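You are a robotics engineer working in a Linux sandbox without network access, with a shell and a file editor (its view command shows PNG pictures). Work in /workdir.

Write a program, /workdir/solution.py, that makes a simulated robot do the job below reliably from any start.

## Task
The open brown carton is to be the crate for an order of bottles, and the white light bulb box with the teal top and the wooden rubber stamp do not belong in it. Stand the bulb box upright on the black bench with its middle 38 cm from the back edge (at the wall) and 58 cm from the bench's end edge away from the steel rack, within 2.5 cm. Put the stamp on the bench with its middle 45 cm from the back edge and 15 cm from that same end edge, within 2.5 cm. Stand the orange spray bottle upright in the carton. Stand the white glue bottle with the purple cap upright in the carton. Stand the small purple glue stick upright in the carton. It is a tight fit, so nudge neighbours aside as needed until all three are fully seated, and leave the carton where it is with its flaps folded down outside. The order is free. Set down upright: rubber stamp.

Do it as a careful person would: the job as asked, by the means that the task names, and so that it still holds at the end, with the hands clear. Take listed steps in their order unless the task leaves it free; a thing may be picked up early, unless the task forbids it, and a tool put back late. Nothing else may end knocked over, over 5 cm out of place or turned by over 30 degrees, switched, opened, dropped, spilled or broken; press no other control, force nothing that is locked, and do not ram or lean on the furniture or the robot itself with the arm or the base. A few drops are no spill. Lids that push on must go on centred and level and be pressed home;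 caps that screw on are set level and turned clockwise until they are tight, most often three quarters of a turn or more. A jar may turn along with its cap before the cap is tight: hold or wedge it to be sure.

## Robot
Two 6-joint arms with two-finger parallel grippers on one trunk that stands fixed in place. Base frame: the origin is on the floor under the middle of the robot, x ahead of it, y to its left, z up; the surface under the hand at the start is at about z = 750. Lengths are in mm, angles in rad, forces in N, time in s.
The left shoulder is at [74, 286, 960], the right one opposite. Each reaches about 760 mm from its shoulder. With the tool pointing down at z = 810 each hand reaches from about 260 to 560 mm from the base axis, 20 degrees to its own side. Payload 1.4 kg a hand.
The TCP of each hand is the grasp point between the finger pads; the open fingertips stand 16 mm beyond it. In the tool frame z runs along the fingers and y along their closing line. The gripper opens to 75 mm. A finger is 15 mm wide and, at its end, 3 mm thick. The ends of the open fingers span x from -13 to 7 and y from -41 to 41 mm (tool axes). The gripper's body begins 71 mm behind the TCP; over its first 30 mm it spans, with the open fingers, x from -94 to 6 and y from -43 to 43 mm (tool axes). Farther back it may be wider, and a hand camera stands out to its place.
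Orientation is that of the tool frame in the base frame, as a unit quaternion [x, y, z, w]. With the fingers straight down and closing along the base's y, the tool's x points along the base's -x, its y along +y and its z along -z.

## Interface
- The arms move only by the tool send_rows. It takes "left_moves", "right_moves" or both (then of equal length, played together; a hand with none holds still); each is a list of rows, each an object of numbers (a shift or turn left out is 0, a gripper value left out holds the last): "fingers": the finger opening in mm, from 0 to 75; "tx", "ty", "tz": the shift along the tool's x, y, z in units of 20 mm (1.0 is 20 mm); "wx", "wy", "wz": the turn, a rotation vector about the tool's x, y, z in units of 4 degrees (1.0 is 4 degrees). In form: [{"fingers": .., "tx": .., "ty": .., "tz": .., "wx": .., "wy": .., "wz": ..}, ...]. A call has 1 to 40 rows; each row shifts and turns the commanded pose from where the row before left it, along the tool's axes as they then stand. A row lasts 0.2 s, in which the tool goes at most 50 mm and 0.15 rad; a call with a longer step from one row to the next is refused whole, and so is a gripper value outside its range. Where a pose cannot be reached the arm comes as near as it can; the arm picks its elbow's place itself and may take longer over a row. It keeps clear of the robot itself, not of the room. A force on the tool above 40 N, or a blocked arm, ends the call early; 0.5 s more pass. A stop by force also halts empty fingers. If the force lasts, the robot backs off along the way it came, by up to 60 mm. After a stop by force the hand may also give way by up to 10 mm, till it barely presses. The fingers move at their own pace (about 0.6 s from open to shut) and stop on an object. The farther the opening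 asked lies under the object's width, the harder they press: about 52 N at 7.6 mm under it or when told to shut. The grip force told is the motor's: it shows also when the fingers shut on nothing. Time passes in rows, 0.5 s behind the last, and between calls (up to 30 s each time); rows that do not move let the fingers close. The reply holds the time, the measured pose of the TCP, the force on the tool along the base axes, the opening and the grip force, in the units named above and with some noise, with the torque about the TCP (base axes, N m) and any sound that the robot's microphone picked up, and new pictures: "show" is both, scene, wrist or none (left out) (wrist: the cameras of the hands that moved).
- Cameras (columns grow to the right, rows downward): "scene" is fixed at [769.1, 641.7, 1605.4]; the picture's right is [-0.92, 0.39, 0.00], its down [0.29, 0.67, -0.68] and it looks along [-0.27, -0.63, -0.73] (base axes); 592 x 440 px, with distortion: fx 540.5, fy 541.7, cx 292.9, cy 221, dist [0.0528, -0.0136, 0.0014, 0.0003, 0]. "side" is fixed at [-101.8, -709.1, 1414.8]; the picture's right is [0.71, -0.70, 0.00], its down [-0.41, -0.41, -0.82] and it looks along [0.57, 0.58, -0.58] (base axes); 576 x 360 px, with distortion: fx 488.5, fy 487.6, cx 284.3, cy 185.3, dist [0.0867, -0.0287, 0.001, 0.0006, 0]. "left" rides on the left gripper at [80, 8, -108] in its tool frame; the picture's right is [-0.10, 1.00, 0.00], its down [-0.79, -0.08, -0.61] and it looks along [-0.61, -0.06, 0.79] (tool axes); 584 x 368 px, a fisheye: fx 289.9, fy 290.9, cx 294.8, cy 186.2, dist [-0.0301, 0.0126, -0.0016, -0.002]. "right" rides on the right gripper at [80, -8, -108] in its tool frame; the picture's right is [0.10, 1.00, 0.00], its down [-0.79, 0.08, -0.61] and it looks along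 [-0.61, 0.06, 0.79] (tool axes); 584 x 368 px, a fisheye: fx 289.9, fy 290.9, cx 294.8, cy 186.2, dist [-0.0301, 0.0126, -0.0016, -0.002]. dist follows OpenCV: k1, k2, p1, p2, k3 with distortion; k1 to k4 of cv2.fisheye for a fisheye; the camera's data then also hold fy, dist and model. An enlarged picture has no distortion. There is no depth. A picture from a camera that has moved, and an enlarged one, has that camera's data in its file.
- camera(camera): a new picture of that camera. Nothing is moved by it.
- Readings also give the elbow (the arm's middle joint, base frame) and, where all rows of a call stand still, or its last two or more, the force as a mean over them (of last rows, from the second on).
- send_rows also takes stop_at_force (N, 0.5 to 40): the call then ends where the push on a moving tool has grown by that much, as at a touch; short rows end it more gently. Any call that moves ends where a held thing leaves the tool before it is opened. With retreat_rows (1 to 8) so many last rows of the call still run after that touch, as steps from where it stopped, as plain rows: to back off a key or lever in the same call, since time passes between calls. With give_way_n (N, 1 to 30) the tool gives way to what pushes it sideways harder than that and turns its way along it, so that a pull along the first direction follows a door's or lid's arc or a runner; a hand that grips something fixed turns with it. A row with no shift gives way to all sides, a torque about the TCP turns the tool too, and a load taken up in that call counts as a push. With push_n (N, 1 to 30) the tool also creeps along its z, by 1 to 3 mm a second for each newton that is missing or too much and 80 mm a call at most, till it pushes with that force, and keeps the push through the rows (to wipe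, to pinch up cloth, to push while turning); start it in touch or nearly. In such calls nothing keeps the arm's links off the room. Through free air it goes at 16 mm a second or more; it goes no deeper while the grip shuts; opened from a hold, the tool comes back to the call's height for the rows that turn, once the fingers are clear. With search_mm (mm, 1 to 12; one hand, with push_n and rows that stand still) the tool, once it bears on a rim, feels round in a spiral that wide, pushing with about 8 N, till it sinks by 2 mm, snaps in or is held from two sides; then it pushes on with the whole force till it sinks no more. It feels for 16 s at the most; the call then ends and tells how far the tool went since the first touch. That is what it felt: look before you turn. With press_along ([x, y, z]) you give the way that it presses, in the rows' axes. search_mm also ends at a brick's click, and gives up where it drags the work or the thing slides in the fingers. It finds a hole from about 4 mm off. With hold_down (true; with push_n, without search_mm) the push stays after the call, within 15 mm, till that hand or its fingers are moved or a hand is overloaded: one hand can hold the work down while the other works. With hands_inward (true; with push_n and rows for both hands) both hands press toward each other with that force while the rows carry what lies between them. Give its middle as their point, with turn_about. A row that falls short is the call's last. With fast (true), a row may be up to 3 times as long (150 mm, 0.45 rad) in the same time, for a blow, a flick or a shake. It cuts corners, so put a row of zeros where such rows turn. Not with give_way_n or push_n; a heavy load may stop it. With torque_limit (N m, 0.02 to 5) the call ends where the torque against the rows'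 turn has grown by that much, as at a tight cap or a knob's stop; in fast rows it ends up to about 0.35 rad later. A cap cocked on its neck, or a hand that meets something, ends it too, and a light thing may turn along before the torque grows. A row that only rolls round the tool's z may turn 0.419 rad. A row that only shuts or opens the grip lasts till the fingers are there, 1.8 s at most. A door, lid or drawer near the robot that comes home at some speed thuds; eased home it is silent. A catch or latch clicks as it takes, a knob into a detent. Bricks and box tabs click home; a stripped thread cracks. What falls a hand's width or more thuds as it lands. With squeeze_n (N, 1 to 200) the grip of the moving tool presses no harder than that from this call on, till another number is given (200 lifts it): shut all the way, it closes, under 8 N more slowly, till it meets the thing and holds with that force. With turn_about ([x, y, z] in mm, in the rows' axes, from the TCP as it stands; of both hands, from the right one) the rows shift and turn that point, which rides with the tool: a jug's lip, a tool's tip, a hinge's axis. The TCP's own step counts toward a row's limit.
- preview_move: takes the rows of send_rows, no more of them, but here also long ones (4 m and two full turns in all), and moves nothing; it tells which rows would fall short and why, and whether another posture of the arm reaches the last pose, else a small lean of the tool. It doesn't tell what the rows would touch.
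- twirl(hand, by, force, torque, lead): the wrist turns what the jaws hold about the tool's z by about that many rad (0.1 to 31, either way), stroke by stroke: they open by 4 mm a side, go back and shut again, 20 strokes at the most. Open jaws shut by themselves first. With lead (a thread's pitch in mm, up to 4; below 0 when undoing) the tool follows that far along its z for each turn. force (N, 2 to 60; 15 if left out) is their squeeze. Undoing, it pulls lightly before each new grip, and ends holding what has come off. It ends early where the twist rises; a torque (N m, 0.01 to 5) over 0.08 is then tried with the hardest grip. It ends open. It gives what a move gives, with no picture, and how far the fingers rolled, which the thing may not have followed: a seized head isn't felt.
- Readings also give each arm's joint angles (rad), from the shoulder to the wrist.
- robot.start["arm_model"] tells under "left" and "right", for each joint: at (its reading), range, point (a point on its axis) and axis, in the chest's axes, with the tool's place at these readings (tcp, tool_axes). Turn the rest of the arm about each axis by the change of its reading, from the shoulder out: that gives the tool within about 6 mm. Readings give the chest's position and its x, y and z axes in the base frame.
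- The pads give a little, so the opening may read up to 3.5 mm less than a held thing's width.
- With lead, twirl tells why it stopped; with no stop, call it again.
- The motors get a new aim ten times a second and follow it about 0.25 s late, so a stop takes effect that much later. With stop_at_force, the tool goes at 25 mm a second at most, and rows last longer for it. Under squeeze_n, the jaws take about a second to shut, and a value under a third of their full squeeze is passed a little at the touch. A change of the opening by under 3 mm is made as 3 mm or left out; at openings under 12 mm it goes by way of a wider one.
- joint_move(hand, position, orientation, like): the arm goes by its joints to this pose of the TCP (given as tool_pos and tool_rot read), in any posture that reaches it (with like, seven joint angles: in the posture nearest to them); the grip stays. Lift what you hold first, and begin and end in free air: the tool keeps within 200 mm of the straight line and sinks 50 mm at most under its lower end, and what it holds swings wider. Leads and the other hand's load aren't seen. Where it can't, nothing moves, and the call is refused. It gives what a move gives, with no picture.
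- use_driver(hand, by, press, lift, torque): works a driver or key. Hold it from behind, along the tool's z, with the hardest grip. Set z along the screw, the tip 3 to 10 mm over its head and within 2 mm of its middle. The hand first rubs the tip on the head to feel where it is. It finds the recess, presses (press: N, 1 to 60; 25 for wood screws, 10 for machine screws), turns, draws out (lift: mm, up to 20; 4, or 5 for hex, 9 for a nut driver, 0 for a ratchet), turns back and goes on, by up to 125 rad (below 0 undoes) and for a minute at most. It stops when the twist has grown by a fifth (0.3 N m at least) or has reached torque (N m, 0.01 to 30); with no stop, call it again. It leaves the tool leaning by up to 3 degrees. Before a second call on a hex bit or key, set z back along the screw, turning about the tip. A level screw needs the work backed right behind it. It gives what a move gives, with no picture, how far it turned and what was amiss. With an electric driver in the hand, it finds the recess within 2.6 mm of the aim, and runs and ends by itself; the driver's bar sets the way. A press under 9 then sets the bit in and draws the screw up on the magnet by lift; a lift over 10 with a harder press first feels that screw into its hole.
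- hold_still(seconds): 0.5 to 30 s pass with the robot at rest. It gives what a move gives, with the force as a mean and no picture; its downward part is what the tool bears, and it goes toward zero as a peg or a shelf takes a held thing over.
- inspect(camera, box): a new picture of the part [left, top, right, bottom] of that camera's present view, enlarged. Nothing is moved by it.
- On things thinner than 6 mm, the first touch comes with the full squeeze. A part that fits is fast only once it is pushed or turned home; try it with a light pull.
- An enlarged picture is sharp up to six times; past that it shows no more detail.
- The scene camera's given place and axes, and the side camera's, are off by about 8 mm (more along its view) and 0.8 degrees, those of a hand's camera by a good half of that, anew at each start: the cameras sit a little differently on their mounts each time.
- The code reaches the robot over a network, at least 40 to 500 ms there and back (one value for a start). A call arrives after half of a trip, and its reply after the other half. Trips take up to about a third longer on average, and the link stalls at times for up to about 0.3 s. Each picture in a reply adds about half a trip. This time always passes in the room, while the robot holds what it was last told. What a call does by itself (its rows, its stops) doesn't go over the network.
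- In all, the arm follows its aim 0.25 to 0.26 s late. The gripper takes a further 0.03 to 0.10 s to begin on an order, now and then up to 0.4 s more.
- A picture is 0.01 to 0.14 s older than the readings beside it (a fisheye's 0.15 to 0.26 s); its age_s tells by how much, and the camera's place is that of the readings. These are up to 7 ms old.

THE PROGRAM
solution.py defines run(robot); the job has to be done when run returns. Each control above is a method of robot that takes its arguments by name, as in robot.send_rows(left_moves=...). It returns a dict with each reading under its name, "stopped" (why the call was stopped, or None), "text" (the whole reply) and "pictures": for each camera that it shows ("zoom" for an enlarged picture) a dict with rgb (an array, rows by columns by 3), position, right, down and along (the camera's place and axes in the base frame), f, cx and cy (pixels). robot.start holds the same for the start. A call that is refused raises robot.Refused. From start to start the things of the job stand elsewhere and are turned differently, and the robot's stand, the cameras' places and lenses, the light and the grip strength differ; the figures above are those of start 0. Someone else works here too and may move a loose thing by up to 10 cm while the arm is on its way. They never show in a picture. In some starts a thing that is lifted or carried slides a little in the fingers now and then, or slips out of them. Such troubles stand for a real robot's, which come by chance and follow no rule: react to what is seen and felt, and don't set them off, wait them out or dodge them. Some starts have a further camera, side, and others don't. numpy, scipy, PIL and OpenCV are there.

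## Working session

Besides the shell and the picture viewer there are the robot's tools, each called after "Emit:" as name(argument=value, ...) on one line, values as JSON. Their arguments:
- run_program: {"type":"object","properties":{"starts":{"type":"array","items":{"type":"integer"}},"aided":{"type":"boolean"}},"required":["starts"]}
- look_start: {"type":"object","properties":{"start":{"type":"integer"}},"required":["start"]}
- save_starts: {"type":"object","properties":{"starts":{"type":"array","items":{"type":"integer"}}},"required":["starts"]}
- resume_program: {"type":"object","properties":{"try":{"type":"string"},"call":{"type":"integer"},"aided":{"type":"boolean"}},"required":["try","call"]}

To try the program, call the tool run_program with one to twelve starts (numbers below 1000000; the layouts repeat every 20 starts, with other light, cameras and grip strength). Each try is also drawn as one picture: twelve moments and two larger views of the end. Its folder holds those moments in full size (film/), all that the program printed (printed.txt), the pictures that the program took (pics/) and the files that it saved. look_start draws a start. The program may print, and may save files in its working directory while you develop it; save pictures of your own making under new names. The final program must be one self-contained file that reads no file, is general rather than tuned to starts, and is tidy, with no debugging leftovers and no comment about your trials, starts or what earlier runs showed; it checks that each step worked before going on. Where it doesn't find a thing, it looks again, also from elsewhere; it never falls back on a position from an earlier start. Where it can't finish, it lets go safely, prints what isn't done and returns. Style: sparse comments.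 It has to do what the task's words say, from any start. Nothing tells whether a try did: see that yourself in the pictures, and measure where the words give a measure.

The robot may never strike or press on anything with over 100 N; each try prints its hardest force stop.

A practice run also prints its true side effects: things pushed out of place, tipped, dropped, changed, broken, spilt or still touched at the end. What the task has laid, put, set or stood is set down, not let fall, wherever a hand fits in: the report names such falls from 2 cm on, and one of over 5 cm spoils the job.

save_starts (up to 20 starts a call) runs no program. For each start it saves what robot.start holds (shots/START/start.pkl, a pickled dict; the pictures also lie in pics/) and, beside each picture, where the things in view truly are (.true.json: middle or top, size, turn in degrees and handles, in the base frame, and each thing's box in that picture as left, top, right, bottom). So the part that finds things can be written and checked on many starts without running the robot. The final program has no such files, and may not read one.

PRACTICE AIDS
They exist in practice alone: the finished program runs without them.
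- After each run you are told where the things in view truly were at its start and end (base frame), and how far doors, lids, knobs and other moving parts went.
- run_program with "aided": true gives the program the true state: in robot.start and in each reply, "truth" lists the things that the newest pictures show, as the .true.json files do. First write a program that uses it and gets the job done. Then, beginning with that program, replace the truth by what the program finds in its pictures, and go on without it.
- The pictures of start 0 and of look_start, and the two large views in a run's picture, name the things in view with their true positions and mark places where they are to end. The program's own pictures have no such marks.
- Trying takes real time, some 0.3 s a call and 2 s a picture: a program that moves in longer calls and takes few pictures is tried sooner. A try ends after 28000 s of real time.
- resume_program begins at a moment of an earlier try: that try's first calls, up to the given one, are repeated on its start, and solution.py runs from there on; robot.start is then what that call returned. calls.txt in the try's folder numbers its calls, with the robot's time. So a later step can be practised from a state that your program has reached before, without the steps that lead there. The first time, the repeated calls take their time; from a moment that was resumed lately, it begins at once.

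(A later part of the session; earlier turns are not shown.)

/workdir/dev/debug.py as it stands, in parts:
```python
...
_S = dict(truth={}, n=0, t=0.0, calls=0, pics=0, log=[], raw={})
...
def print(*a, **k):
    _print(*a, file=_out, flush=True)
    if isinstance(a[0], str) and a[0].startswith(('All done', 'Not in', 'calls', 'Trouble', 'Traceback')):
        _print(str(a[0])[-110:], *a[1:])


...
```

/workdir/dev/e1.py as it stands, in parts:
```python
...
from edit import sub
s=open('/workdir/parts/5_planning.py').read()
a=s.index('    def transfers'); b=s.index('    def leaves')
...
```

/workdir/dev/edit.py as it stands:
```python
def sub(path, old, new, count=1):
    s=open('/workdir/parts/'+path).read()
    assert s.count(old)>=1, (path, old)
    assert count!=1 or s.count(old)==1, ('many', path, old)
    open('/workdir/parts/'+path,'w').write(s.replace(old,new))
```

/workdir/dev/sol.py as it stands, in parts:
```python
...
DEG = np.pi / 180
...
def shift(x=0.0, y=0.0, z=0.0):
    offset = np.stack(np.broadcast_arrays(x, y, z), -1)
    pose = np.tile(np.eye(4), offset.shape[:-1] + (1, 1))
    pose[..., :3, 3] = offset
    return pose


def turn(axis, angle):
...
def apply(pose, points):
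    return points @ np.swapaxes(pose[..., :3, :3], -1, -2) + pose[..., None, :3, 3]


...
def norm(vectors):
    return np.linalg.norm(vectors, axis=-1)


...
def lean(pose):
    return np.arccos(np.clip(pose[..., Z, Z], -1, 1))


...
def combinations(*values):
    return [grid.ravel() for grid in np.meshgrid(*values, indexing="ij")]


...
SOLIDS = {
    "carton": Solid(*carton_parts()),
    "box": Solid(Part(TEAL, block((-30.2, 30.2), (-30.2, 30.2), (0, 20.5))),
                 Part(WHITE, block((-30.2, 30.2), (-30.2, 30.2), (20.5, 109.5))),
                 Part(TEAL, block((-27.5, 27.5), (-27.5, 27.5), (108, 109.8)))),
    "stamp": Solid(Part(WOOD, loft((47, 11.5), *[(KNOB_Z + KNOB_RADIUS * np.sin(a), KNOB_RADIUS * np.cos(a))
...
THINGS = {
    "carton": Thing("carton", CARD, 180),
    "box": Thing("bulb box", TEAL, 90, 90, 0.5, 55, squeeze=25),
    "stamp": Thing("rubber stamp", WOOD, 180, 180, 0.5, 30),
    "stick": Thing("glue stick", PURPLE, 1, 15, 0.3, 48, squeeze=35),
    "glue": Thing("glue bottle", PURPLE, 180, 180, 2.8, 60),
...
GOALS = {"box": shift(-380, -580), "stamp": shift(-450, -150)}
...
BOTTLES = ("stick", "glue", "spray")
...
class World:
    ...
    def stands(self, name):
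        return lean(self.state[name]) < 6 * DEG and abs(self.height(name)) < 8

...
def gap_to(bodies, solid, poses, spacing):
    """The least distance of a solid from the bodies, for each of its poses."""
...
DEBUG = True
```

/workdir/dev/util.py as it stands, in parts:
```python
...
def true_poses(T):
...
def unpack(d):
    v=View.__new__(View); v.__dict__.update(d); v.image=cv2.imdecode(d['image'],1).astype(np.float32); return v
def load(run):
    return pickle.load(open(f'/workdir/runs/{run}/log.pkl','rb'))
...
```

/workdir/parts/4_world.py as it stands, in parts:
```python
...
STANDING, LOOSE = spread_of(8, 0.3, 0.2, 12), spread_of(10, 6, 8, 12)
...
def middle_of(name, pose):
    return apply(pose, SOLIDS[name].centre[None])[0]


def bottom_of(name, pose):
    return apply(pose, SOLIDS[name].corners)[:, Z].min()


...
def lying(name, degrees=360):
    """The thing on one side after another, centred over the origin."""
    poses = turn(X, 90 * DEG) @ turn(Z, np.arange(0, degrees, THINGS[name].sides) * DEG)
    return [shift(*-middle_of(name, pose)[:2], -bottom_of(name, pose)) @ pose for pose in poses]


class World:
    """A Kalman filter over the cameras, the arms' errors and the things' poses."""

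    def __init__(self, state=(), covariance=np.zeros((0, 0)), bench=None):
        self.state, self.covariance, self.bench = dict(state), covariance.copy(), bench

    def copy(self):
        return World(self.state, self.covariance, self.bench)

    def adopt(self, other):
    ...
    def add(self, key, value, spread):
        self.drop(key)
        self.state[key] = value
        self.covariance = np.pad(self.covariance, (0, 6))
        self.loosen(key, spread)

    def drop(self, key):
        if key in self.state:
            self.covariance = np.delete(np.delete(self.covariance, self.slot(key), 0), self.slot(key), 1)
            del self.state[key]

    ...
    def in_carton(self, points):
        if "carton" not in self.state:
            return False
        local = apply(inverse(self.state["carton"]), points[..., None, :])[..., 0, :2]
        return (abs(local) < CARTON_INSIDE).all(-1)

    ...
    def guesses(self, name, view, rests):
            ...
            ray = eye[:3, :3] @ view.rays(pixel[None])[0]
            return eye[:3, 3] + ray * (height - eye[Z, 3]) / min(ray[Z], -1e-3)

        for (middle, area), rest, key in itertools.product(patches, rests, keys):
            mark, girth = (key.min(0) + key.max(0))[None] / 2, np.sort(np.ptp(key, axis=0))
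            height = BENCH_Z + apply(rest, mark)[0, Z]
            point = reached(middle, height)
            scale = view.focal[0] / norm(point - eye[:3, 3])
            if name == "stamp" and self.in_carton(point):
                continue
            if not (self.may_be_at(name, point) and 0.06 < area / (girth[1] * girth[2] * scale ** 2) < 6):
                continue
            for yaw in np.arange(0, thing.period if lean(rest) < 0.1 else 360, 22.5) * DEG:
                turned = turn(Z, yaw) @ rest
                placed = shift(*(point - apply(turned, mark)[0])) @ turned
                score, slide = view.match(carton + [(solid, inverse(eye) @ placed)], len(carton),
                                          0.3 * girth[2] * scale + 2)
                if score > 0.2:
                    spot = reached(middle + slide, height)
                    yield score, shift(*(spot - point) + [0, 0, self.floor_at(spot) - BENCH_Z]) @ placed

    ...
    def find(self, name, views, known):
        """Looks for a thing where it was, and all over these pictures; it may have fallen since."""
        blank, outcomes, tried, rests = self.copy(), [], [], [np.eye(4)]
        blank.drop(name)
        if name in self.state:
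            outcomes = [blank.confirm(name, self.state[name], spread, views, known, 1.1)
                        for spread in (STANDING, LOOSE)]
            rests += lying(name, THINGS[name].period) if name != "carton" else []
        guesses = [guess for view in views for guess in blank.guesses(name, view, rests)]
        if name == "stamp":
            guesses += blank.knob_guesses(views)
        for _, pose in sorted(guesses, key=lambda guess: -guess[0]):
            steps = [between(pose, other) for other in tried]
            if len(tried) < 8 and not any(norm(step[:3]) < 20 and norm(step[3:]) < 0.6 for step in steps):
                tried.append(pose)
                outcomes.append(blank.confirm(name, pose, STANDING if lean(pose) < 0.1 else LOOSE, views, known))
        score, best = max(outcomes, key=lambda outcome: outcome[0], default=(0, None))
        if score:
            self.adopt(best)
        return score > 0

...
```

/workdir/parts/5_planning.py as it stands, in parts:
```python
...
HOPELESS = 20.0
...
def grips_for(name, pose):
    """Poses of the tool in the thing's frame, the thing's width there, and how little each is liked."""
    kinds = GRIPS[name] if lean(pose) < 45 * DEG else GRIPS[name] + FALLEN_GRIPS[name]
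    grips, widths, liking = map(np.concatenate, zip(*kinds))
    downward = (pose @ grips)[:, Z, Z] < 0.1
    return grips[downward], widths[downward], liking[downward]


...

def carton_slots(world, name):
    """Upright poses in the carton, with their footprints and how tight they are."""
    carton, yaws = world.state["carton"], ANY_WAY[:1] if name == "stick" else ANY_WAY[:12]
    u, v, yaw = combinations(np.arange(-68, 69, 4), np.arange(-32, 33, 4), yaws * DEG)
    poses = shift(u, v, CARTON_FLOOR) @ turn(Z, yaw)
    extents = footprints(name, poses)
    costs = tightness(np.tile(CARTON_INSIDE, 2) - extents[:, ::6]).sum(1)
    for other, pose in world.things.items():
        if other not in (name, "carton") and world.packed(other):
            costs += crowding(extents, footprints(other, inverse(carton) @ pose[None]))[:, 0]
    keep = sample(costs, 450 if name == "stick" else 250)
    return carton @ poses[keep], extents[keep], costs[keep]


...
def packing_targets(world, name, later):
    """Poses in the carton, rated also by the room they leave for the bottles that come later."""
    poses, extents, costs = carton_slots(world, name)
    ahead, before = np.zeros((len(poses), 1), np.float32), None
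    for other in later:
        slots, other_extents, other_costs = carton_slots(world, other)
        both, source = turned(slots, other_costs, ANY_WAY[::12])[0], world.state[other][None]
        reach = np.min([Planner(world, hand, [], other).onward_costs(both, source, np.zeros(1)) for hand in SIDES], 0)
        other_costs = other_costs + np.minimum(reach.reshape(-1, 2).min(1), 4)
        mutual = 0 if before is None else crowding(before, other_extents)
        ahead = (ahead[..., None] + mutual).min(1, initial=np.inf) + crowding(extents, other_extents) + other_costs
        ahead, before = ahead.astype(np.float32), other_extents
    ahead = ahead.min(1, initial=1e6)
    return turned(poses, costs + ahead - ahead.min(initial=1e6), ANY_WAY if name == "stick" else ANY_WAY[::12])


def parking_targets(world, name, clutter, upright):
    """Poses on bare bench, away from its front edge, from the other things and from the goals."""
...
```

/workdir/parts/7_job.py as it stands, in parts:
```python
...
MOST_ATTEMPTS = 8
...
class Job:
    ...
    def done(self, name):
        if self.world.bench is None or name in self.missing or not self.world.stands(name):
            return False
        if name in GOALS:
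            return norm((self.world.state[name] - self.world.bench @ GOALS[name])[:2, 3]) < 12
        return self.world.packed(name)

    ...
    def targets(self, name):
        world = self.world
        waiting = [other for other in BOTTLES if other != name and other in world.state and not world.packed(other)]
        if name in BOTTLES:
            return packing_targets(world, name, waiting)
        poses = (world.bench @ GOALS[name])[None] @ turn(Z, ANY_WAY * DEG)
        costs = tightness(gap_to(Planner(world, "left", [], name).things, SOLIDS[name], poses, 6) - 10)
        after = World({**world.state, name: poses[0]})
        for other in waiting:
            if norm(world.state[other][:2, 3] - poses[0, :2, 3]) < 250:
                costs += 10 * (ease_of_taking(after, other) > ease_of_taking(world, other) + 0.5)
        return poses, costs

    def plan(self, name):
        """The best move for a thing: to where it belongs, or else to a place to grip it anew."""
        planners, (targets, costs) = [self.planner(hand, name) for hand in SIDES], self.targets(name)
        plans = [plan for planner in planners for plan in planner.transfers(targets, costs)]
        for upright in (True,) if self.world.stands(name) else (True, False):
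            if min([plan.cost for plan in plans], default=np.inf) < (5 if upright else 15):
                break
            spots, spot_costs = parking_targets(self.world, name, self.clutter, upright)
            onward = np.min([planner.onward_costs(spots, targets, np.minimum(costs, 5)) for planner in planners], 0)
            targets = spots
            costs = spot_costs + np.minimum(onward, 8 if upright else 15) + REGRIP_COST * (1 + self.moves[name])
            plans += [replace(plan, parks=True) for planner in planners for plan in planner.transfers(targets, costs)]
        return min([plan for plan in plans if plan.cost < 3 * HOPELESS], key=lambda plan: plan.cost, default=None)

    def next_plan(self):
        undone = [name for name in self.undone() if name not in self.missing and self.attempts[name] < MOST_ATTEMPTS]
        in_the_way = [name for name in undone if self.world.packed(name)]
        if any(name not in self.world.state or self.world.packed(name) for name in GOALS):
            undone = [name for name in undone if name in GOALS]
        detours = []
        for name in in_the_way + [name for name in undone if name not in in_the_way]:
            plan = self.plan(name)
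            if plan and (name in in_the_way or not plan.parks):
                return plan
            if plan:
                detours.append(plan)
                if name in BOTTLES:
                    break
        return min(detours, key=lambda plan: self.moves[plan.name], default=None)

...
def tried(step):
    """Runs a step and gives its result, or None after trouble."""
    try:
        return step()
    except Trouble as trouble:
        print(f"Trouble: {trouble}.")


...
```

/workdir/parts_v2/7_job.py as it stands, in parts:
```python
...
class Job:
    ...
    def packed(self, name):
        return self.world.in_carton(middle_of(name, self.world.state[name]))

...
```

View /workdir/runs/025_start934573/film.png

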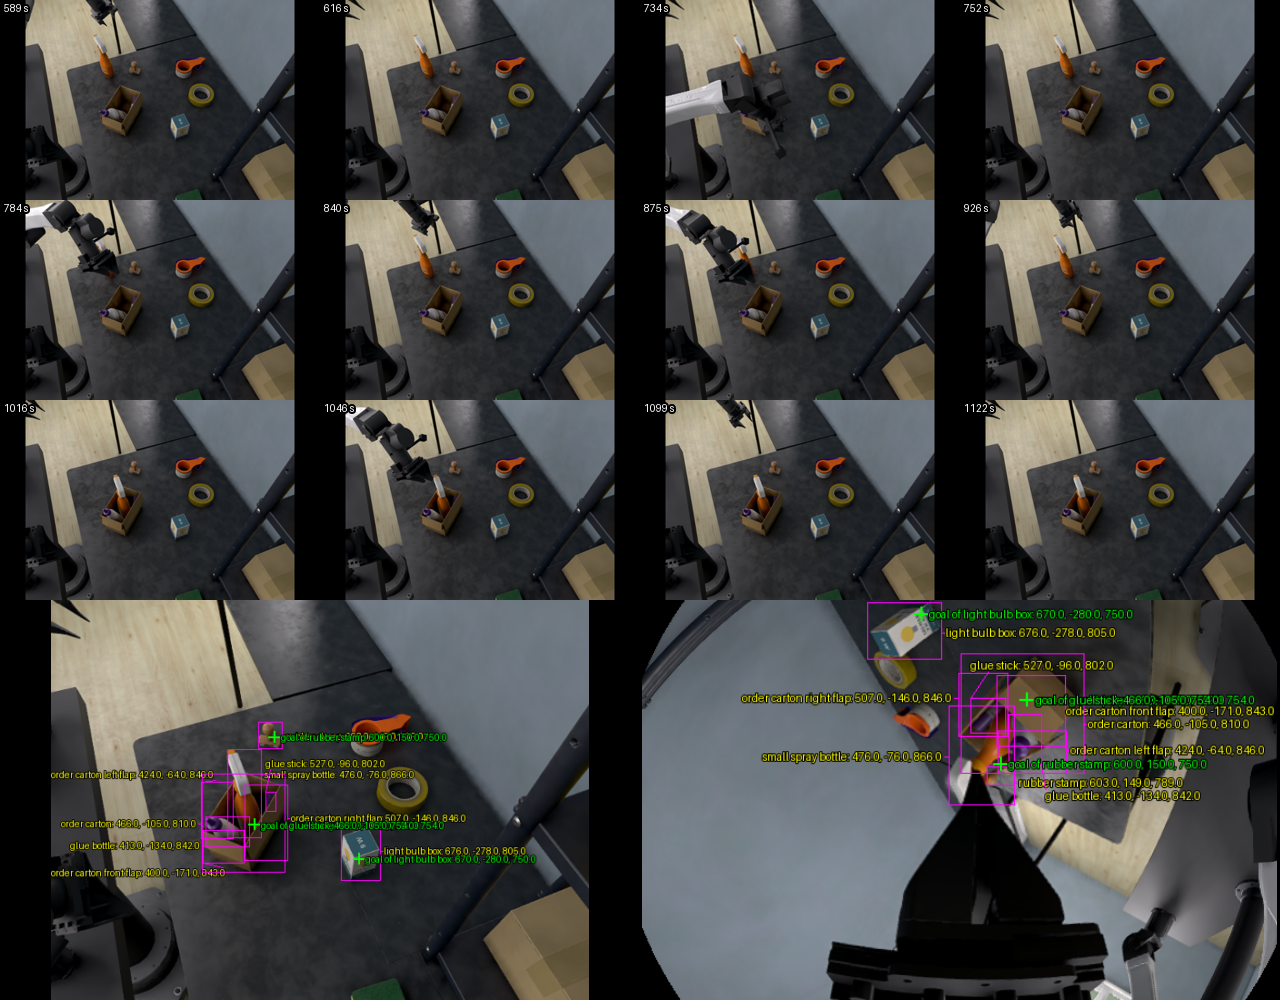

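```bash
cd /workdir && sed -n '/^class Thing/,/^FINGERS/p' parts/2_shapes.py | head -110; grep -n "CARTON_" parts/2_shapes.py | head; cd dev; python - <<'E'
from util import *
L=load('025_start934573')
for e in L:
    if e['n'] in (1,12,22,30): print(e['n'],[v['camera'] for v in e['views']],{k:{a:b for a,b in e['truth'][k].items() if a not in('box','name','handles')} for k in ('glue','stick')})
print(len(L))
E
```

```text
class Thing:
    label: str
    colour: int
    period: int  # degrees of turn after which it looks the same
    sides: int = 180  # degrees from one side that it can lie on to the next
    weight: float = 0.0
    balance_z: float = 0.0
    squeeze: float = 200.0


THINGS = {
    "carton": Thing("carton", CARD, 180),
    "box": Thing("bulb box", TEAL, 90, 90, 0.5, 55, squeeze=25),
    "stamp": Thing("rubber stamp", WOOD, 180, 180, 0.5, 30),
    "stick": Thing("glue stick", PURPLE, 1, 15, 0.3, 48, squeeze=35),
    "glue": Thing("glue bottle", PURPLE, 180, 180, 2.8, 60),
    "spray": Thing("spray bottle", ORANGE, 360, 180, 5.4, 70),
}


def finger_parts(side):
    def part(*levels):
        return Part(PLAIN, [(x, side * y, z) for z, slanted, rib, straight, thick in levels
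                            for x, y in ((slanted, 0), (slanted, 3.5), (rib, thick),
                                         (straight, thick), (straight, 0))])
    tip, pad, middle, root = (16, -7, -5, 5, 3.5), (-14, -29, -20, 8, 7.5), (-40, -50, -25, 10, 19), \
        (-56, -76, -60, 12, 23)
    return (part(tip, pad), part(pad, middle), part(middle, root),
            Part(PLAIN, block((-100, 12), (0, 23 * side), (-56, -70))))


FINGERS = {side: Solid(*finger_parts(side)) for side in (-1, 1)}
134:CARTON_FILLED = Solid(Part(PLAIN, SOLIDS["carton"].corners))
135:CARTON_INSIDE = np.array([84.5, 49.5])
136:CARTON_FLOOR, CARTON_RIM = 3.2, 121.5
1 ['scene', 'side', 'left', 'right'] {'glue': {'centre': [416.0, -129.0, 836.0], 'size': [66.0, 42.0, 175.0], 'yaw': -85.0, 'tilt': 33, 'foot_top_z': [750.0, 923.0]}, 'stick': {'centre': [522.0, -92.0, 801.0], 'size': [25.0, 24.0, 97.0], 'yaw': -93.0, 'tilt': 33, 'foot_top_z': [751.0, 851.0]}}
12 ['scene', 'side', 'left'] {'glue': {'centre': [416.0, -129.0, 836.0], 'size': [66.0, 42.0, 175.0], 'yaw': -85.0, 'tilt': 33, 'foot_top_z': [750.0, 923.0]}, 'stick': {'centre': [522.0, -92.0, 801.0], 'size': [25.0, 24.0, 97.0], 'yaw': -93.0, 'tilt': 33, 'foot_top_z': [751.0, 851.0]}}
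22 ['scene', 'side', 'left'] {'glue': {'centre': [413.0, -134.0, 842.0], 'size': [66.0, 42.0, 175.0], 'yaw': -70.0, 'tilt': 19, 'foot_top_z': [752.0, 932.0]}, 'stick': {'centre': [527.0, -96.0, 802.0], 'size': [25.0, 24.0, 97.0], 'yaw': -80.0, 'tilt': 30, 'foot_top_z': [751.0, 852.0]}}
30
```

```bash
cd /workdir/dev && export OMP_NUM_THREADS=1 OPENBLAS_NUM_THREADS=1 && python - <<'E'
from edit import sub
sub('4_world.py','''class World:
''','''def leaning(name):
    """The thing on an edge of its foot, at one slant after another."""
    tilt, spin = combinations(np.array([17, 33, 52]) * DEG, np.arange(0, THINGS[name].period, 90) * DEG)
    return [shift(z=-bottom_of(name, pose)) @ pose for pose in turn(X, tilt) @ turn(Z, spin)]


class World:
''')
sub('4_world.py','''            if name == "stamp" and self.in_carton(point):
                continue
''','''            if name == "stamp" and self.in_carton(point):
                continue
            if 0.1 < lean(rest) < 1.4 and norm((point - self.state["carton"][:3, 3])[:2]) > 170:
                continue
''')
sub('4_world.py','''                placed = shift(*(point - apply(turned, mark)[0])) @ turned
''','''                placed = shift(*(point - apply(turned, mark)[0])) @ turned
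                if lean(rest) > 0.1 and gap_to([(SOLIDS["carton"], self.state["carton"])], solid, placed, 10) < -1:
                    continue
''' if False else '''                placed = shift(*(point - apply(turned, mark)[0])) @ turned
''')
sub('4_world.py','''            rests += lying(name, THINGS[name].period) if name != "carton" else []
''','''            rests += lying(name, THINGS[name].period) + leaning(name) if name != "carton" else []
''')
E
cd ..; ./build.sh lib; cd dev; cat > t_lean.py <<'E'
from util import *
run=sys.argv[1]; verbose=len(sys.argv)>3
sol.DEBUG=verbose
L=load(run)
for e in L:
    if e['n'] not in eval(sys.argv[2]): continue
    views=[unpack(v) for v in e['views']]
    w=World(e['state'],e['cov'],e['bench']); known=set(w.things)-{'glue','stick'}
    for n in ('glue','stick'): w.drop(n)
    off=(w.state['carton']-true_poses(e['truth'].values())['carton'])[:3,3]*[1,1,0]
    for n in ('glue','stick'):
        w.add(n,shift(400,-400,750),LOOSE); t=time.time(); ok=w.find(n,views,known)
        print(e['n'],[v.camera for v in views],n,ok,(middle_of(n,w.state[n])-off-e['truth'][n]['centre']).round(1),'lean',round(lean(w.state[n])/DEG),e['truth'][n]['tilt'],'t',round(time.time()-t,1))
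        if ok: known.add(n)
        else: w.drop(n)
E
python t_lean.py 025_start934573 "range(1,31)"
```

```text
1 ['scene', 'side', 'left', 'right'] glue True [-0.4  1.7 -1. ] lean 33 33 t 5.3
1 ['scene', 'side', 'left', 'right'] stick True [-2.8 -0.4 -1.3] lean 32 33 t 1.5
2 ['scene', 'side', 'left', 'right'] glue True [-0.5 -4.  -0.6] lean 33 33 t 3.4
2 ['scene', 'side', 'left', 'right'] stick True [-2.6 -4.9 -0.4] lean 32 33 t 1.2
3 ['scene', 'side', 'right'] glue True [-0.5 -1.3 -0.7] lean 33 33 t 3.0
3 ['scene', 'side', 'right'] stick True [-0.2  1.7 -4.9] lean 34 33 t 1.0
4 ['scene', 'side', 'left'] glue True [-0.9  0.2 -0.4] lean 33 33 t 2.4
4 ['scene', 'side', 'left'] stick True [-2.2 -1.9  1.3] lean 34 33 t 0.7
5 ['scene', 'side', 'left'] glue True [-3.1 -1.1  1.6] lean 30 33 t 1.9
5 ['scene', 'side', 'left'] stick True [-2.4  3.2 -2.8] lean 34 33 t 1.0
6 ['scene', 'side', 'right'] glue True [-0.8 -3.6 -0.8] lean 33 33 t 2.3
6 ['scene', 'side', 'right'] stick False [-121.4 -308.9   -2.8] lean 0 33 t 0.7
7 ['scene', 'side', 'left'] glue True [ 0.2 -0.9 -1.3] lean 33 33 t 2.7
7 ['scene', 'side', 'left'] stick True [ 0.1  0.5 -2.1] lean 33 33 t 0.8
8 ['scene', 'side', 'right'] glue True [-2.9  5.2 -1.7] lean 33 33 t 2.4
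8 ['scene', 'side', 'right'] stick True [-1.1  2.8 -9.5] lean 51 33 t 0.8
9 ['scene', 'side', 'left'] glue True [-0.7  0.7 -0.5] lean 33 33 t 2.1
9 ['scene', 'side', 'left'] stick True [ 5.  11.6  1. ] lean 14 33 t 0.6
10 ['scene', 'side', 'left'] glue True [-0.9 -4.3 -0.4] lean 33 33 t 2.5
10 ['scene', 'side', 'left'] stick False [-121.3 -308.8   -2.8] lean 0 33 t 0.7
11 ['scene', 'side', 'right'] glue True [-0.9  1.4 -0.6] lean 33 33 t 1.5
11 ['scene', 'side', 'right'] stick False [-121.2 -308.8   -2.8] lean 0 33 t 0.2
12 ['scene', 'side', 'left'] glue True [ 0.1  1.6 -0.6] lean 34 33 t 1.8
12 ['scene', 'side', 'left'] stick True [ 8.5 16.1  0.9] lean 18 33 t 0.6
13 ['scene', 'side', 'left'] glue True [ -0.7 -16.8  -0.6] lean 33 33 t 0.8
13 ['scene', 'side', 'left'] stick True [227.7 247.4  -2.8] lean 0 33 t 0.1
14 ['scene', 'side', 'left'] glue True [ -2.8 -18.   -0.5] lean 32 33 t 0.7
14 ['scene', 'side', 'left'] stick False [-121.3 -308.5   -2.8] lean 0 33 t 0.1
15 ['scene', 'side', 'left'] glue True [ -4.1 -25.4  -1.4] lean 32 33 t 0.6
15 ['scene', 'side', 'left'] stick False [-121.3 -308.2   -2.8] lean 0 33 t 0.1
16 ['scene', 'side', 'left'] glue True [-14.8 -77.   -7.5] lean 35 33 t 0.7
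16 ['scene', 'side', 'left'] stick False [-121.3 -308.    -2.8] lean 0 33 t 0.1
17 ['scene', 'side', 'left'] glue True [-0.  -1.6 -0.8] lean 33 33 t 1.5
17 ['scene', 'side', 'left'] stick True [ 3.   3.8 -4.3] lean 28 33 t 0.7
18 ['scene', 'side', 'left'] glue True [-0.1 -1.4 -0.8] lean 33 33 t 1.6
18 ['scene', 'side', 'left'] stick True [ 1.3  1.6 -2. ] lean 28 33 t 0.7
19 ['scene', 'side', 'left'] glue True [-2.6 -1.1 -0.9] lean 33 33 t 2.0
19 ['scene', 'side', 'left'] stick False [-121.2 -308.1   -2.8] lean 0 33 t 0.7
20 ['scene', 'side', 'left'] glue True [-0.5 -2.2 -1.3] lean 21 21 t 2.3
20 ['scene', 'side', 'left'] stick False [-126.2 -305.    -3.8] lean 0 30 t 0.7
21 ['scene', 'side', 'left'] glue True [-1.3 -4.6 -1.5] lean 18 19 t 2.4
21 ['scene', 'side', 'left'] stick True [ -1.   -1.1 -11.2] lean 53 30 t 0.8
22 ['scene', 'side', 'left'] glue True [ 0.9 -1.9 -1.5] lean 19 19 t 2.2
22 ['scene', 'side', 'left'] stick True [  0.9   1.4 -11.2] lean 53 30 t 0.7
23 ['scene', 'side', 'left', 'right'] glue True [ 1.  -0.2 -0.5] lean 19 19 t 3.0
23 ['scene', 'side', 'left', 'right'] stick True [-0.1 -3.5  1.1] lean 35 30 t 1.2
24 ['scene', 'side', 'right'] glue True [ 0.3 -3.2 -0.7] lean 19 19 t 2.5
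24 ['scene', 'side', 'right'] stick True [-0.4 -1.  -0.7] lean 30 30 t 0.9
25 ['scene', 'side', 'left'] glue True [ 2.1 -1.1 -0.4] lean 19 19 t 2.5
25 ['scene', 'side', 'left'] stick True [ 5.6  2.1 -9.3] lean 20 30 t 0.7
26 ['scene', 'side', 'left'] glue True [ 3.6 -5.1  1.3] lean 20 19 t 2.2
26 ['scene', 'side', 'left'] stick True [ 0.9  1.6 -2.5] lean 29 30 t 1.0
27 ['scene', 'side', 'right'] glue True [-0.  -3.  -0.8] lean 19 19 t 2.0
27 ['scene', 'side', 'right'] stick False [-125.5 -304.1   -3.8] lean 0 30 t 0.8
28 ['scene', 'side', 'left'] glue True [ 2.8 -3.3  1.9] lean 19 19 t 1.6
28 ['scene', 'side', 'left'] stick True [ 4.4 -2.7 -1.1] lean 18 30 t 0.7
29 ['scene', 'side', 'right'] glue True [ 0.4 -0.6 -0.3] lean 19 19 t 2.6
29 ['scene', 'side', 'right'] stick True [ 7.5 12.8 -4.7] lean 5 30 t 1.0
```

```bash
cd /workdir/dev && python - <<'E'
from edit import sub
sub('4_world.py','''                        for spread in (STANDING, LOOSE)]
            rests += lying(name, THINGS[name].period) + leaning(name) if name != "carton" else []
''','''                        for spread in (STANDING, LOOSE)]
        if self.bench is not None and name != "carton":
            rests += lying(name, THINGS[name].period) + leaning(name)
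''')
E
cd ..; ./build.sh dbg
```

```text
(no output)
```

Emit:
resume_program(try="017_start934573", call=311, aided=true)

```text
start 934573: the program ran to its end; ended at 742 s after 44 calls; force stops 0; side effects: glue was dropped, not set down; picture: runs/026_start934573/film.png
truly, at the start (base frame, mm): light bulb box middle [452.0, -128.0, 808.0], turned -90.0 degrees; black bench top top [760.0, -110.0, 750.0], turned -90.0 degrees; rubber stamp middle [501.0, -79.0, 792.0], turned -90.0 degrees; small spray bottle middle [462.0, 205.0, 862.0], turned -78.0 degrees; glue bottle middle [412.0, -248.0, 837.0], turned 5.0 degrees; glue stick middle [607.0, -471.0, 798.0], turned 83.0 degrees; order carton front flap middle [414.0, -166.0, 843.0], turned to 255.0 degrees (shut 0.0, open 125.0); order carton left flap middle [439.0, -59.0, 846.0], turned to 255.0 degrees (shut 0.0, open 125.0); small spray bottle trigger middle [456.0, 235.0, 930.0], turned to -0.0 degrees (shut 0.0, open 20.0); order carton right flap middle [521.0, -141.0, 846.0], turned to 255.0 degrees (shut 0.0, open 125.0); order carton middle [480.0, -100.0, 810.0], turned -45.0 degrees; order carton back flap middle [546.0, -34.0, 843.0], turned to 255.0 degrees (shut 0.0, open 125.0)
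truly, at the end (base frame, mm): light bulb box middle [676.0, -278.0, 805.0], turned 90.0 degrees; black bench top top [760.0, -110.0, 750.0], turned -90.0 degrees; rubber stamp middle [603.0, 149.0, 789.0], turned -30.0 degrees; small spray bottle middle [462.0, 205.0, 862.0], turned -78.0 degrees; glue bottle middle [416.0, -129.0, 836.0], turned -85.0 degrees; glue stick middle [522.0, -92.0, 801.0], turned -93.0 degrees; small spray bottle trigger middle [456.0, 235.0, 930.0], turned to -0.0 degrees (shut 0.0, open 20.0); order carton front flap middle [400.0, -171.0, 843.0], turned to 255.0 degrees (shut 0.0, open 125.0); order carton right flap middle [507.0, -145.0, 846.0], turned to 254.9 degrees (shut 0.0, open 125.0); order carton left flap middle [424.0, -64.0, 846.0], turned to 255.0 degrees (shut 0.0, open 125.0); order carton middle [465.0, -104.0, 810.0], turned -45.0 degrees
truly, parts that move: order carton front flap turns from 0 (shut) to 125 (open) degrees: 255 at the start, 255 to 255 on the way, 255 at the end; order carton left flap turns from 0 (shut) to 125 (open) degrees: 255 at the start, 255 to 255 on the way, 255 at the end; small spray bottle trigger turns from 0 (shut) to 20 (open) degrees: -0 at the start, -0 to -0 on the way, -0 at the end; order carton right flap turns from 0 (shut) to 125 (open) degrees: 255 at the start, 254.9 to 255 on the way, 254.9 at the end; order carton back flap turns from 0 (shut) to 125 (open) degrees: 255 at the start, 255 to 255 on the way, 255 at the end
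                                         ~~~~~^^^
IndexError: index 0 is out of bounds for axis 0 with size 0

calls 39 pics 20 t 733 cpu 42
```

```bash
cd /workdir && grep -v "glide miss\|guess\|calibrate\|  look" runs/026_start934573/log.txt | cut -c1-230 | sed 's/carton@[^|]*|//' | head -120
```

```text
   NOTE cameras ['scene', 'right', 'left', 'side']
   bench 587.0 405.0 0.0 scores 38.0 27.3
   #1 call 35 t=733  box [-0.4  1.3 -0.1] y-0 l0.2/0 | stamp [-0.5  0.3 -0.5] y-0 l0.0/0 | spray [-0.4  0.5  0.1] y0 l0.2/0
   #2 call 39 t=733  box [-0.5  1.3 -0.1] y-0 l0.3/0 | stamp [-0.6  0.4 -0.5] y0 l0.0/0 | spray [-0.6  0.4  0.1] y0 l0.3/0
   NOTE drills {'tip': [], 'move': []}
Traceback (most recent call last):
  File "solution.py", line 2110, in run
    _run(_Proxy(robot))
    ~~~~^^^^^^^^^^^^^^^
  File "solution.py", line 1966, in run
    if tried(job.advance) is False:
       ~~~~~^^^^^^^^^^^^^
  File "solution.py", line 1957, in tried
    return step()
  File "solution.py", line 1935, in advance
    plan = self.next_plan()
  File "solution.py", line 1779, in next_plan
    plan = self.plan(name)
  File "solution.py", line 1760, in plan
    planners, (targets, costs) = [self.planner(hand, name) for hand in SIDES], self.targets(name)
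                                                                               ~~~~~~~~~~~~^^^^^^
  File "solution.py", line 1749, in targets
    return packing_targets(world, name, waiting)
  File "solution.py", line 1346, in packing_targets
    reach = np.min([Planner(world, hand, [], other).onward_costs(both, source, np.zeros(1)) for hand in SIDES], 0)
                    ~~~~~~~~~~~~~~~~~~~~~~~~~~~~~~~~~~~~~~~~~~~~^^^^^^^^^^^^^^^^^^^^^^^^^^^
  File "solution.py", line 1229, in onward_costs
    grips, widths, liking = grips_for(self.name, poses[0])
                                                 ~~~~~^^^
IndexError: index 0 is out of bounds for axis 0 with size 0

calls 39 pics 20 t 733 cpu 42
```

```bash
cd /workdir/dev && python - <<'E'
from edit import sub
sub('5_planning.py','''def carton_slots(world, name):
''','''def carton_slots(world, name, leaving=()):
''')
sub('5_planning.py','''        if other not in (name, "carton") and world.packed(other):''','''        if other not in (name, "carton", *leaving) and world.packed(other):''')
sub('5_planning.py','''        slots, other_extents, other_costs = carton_slots(world, other)
''','''        slots, other_extents, other_costs = carton_slots(world, other, (name, *later))
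        if not len(slots):
            continue
''')
sub('5_planning.py','''        grips, widths, liking = grips_for(self.name, poses[0])
        liking =''','''        grips, widths, liking = grips_for(self.name, poses[0])
        liking =''')
sub('7_job.py','''        waiting = [other for other in BOTTLES if other != name and other in world.state and not world.packed(other)]
''','''        waiting = [other for other in BOTTLES
                   if other != name and other in world.state and not (world.packed(other) and world.stands(other))]
''')
sub('7_job.py','''            spots, spot_costs = parking_targets(self.world, name, self.clutter, upright)
''','''            spots, spot_costs = parking_targets(self.world, name, self.clutter, upright)
            if not len(spots):
                break
''')
s=open('/workdir/parts/7_job.py').read()
a=s.index('    def next_plan(self):'); b=s.index('        detours = []')
s=s[:a]+'''    def next_plan(self):
        """First comes what is in the way in the carton; a bottle is, if it leaves no room for another."""
        world, able = self.world, [name for name in THINGS if self.attempts[name] < MOST_ATTEMPTS]
        undone = [name for name in self.undone() if name in able and name not in self.missing]
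        in_the_way = [name for name in (*GOALS, *BOTTLES[::-1]) if name in undone and world.packed(name)]
        if any(name not in world.state or world.packed(name) for name in GOALS):
            undone = [name for name in undone if name in GOALS]
        elif any(carton_slots(world, name)[2].min(initial=np.inf) > HOPELESS for name in undone if name in BOTTLES):
            in_the_way += sorted((name for name in BOTTLES if name in able and self.done(name)), key=self.moves.get)
'''+s[b:]
open('/workdir/parts/7_job.py','w').write(s)
sub('7_job.py','''    """Runs a step and gives its result, or None after trouble."""
    try:
        return step()
    except Trouble as trouble:
''','''    """Runs a step and gives its result, or None after trouble of any kind."""
    try:
        return step()
    except Exception as trouble:
        DEBUG and not isinstance(trouble, Trouble) and crashed()
''')
open('/workdir/dev/debug.py','a').write('''

def crashed():
    print(traceback.format_exc())
    if _S['pics'] > _BUDGET:
        raise RuntimeError('picture budget')
''')
E
cd ..; ./build.sh dbg; sed -n '/def next_plan/,/moving one thing/p' parts/7_job.py
```

```text
    def next_plan(self):
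        """First comes what is in the way in the carton; a bottle is, if it leaves no room for another."""
        world, able = self.world, [name for name in THINGS if self.attempts[name] < MOST_ATTEMPTS]
        undone = [name for name in self.undone() if name in able and name not in self.missing]
        in_the_way = [name for name in (*GOALS, *BOTTLES[::-1]) if name in undone and world.packed(name)]
        if any(name not in world.state or world.packed(name) for name in GOALS):
            undone = [name for name in undone if name in GOALS]
        elif any(carton_slots(world, name)[2].min(initial=np.inf) > HOPELESS for name in undone if name in BOTTLES):
            in_the_way += sorted((name for name in BOTTLES if name in able and self.done(name)), key=self.moves.get)
        detours = []
        for name in in_the_way + [name for name in undone if name not in in_the_way]:
            plan = self.plan(name)
            if plan and (name in in_the_way or not plan.parks):
                return plan
            if plan:
                detours.append(plan)
                if name in BOTTLES:
                    break
        return min(detours, key=lambda plan: self.moves[plan.name], default=None)

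    # ---- moving one thing
```

Emit:
resume_program(try="017_start934573", call=311, aided=true)

```text
start 934573: the program ran to its end; ended at 2040 s after 561 calls; force stops 0; side effects: glue tipped; picture: runs/027_start934573/film.png
truly, at the start (base frame, mm): light bulb box middle [452.0, -128.0, 808.0], turned -90.0 degrees; black bench top top [760.0, -110.0, 750.0], turned -90.0 degrees; rubber stamp middle [501.0, -79.0, 792.0], turned -90.0 degrees; small spray bottle middle [462.0, 205.0, 862.0], turned -78.0 degrees; glue bottle middle [412.0, -248.0, 837.0], turned 5.0 degrees; glue stick middle [607.0, -471.0, 798.0], turned 83.0 degrees; order carton front flap middle [414.0, -166.0, 843.0], turned to 255.0 degrees (shut 0.0, open 125.0); order carton left flap middle [439.0, -59.0, 846.0], turned to 255.0 degrees (shut 0.0, open 125.0); small spray bottle trigger middle [456.0, 235.0, 930.0], turned to -0.0 degrees (shut 0.0, open 20.0); order carton right flap middle [521.0, -141.0, 846.0], turned to 255.0 degrees (shut 0.0, open 125.0); order carton middle [480.0, -100.0, 810.0], turned -45.0 degrees; order carton back flap middle [546.0, -34.0, 843.0], turned to 255.0 degrees (shut 0.0, open 125.0)
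truly, at the end (base frame, mm): light bulb box middle [676.0, -278.0, 805.0], turned 90.0 degrees; black bench top top [760.0, -110.0, 750.0], turned -90.0 degrees; rubber stamp middle [603.0, 149.0, 789.0], turned -30.0 degrees; small spray bottle middle [431.0, 192.0, 862.0], turned -31.0 degrees; glue bottle middle [460.0, -124.0, 794.0], turned -68.0 degrees; small spray bottle trigger middle [404.0, 208.0, 930.0], turned to -0.0 degrees (shut 0.0, open 20.0); order carton front flap middle [377.0, -175.0, 843.0], turned to 255.1 degrees (shut 0.0, open 125.0); order carton right flap middle [484.0, -160.0, 846.0], turned to 262.0 degrees (shut 0.0, open 125.0); order carton left flap middle [414.0, -72.0, 846.0], turned to 255.1 degrees (shut 0.0, open 125.0); order carton middle [450.0, -117.0, 810.0], turned -51.0 degrees
truly, parts that move: order carton front flap turns from 0 (shut) to 125 (open) degrees: 255 at the start, 255 to 255.1 on the way, 255.1 at the end; order carton left flap turns from 0 (shut) to 125 (open) degrees: 255 at the start, 255 to 255.1 on the way, 255.1 at the end; small spray bottle trigger turns from 0 (shut) to 20 (open) degrees: -0 at the start, -0 to -0 on the way, -0 at the end; order carton right flap turns from 0 (shut) to 125 (open) degrees: 255 at the start, 254.9 to 262 on the way, 262 at the end; order carton back flap turns from 0 (shut) to 125 (open) degrees: 255 at the start, 255 to 262 on the way, 262 at the end; tape dispenser hub spring slides from 0 (shut) to 3 (open) mm: 1.1 at the start, 1.1 to 1.1 on the way, 1.1 at the end; tape dispenser guard turns from 10 (shut) to 80 (open) degrees: 0 at the start, 0 to 0 on the way, 0 at the end
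Trouble: the glue stick was not gripped.
Trouble: the glue bottle was not gripped.
Trouble: the glue bottle was not gripped.
Not in place: glue stick, glue bottle, spray bottle.
calls 556 pics 321 t 2040 cpu 244
```

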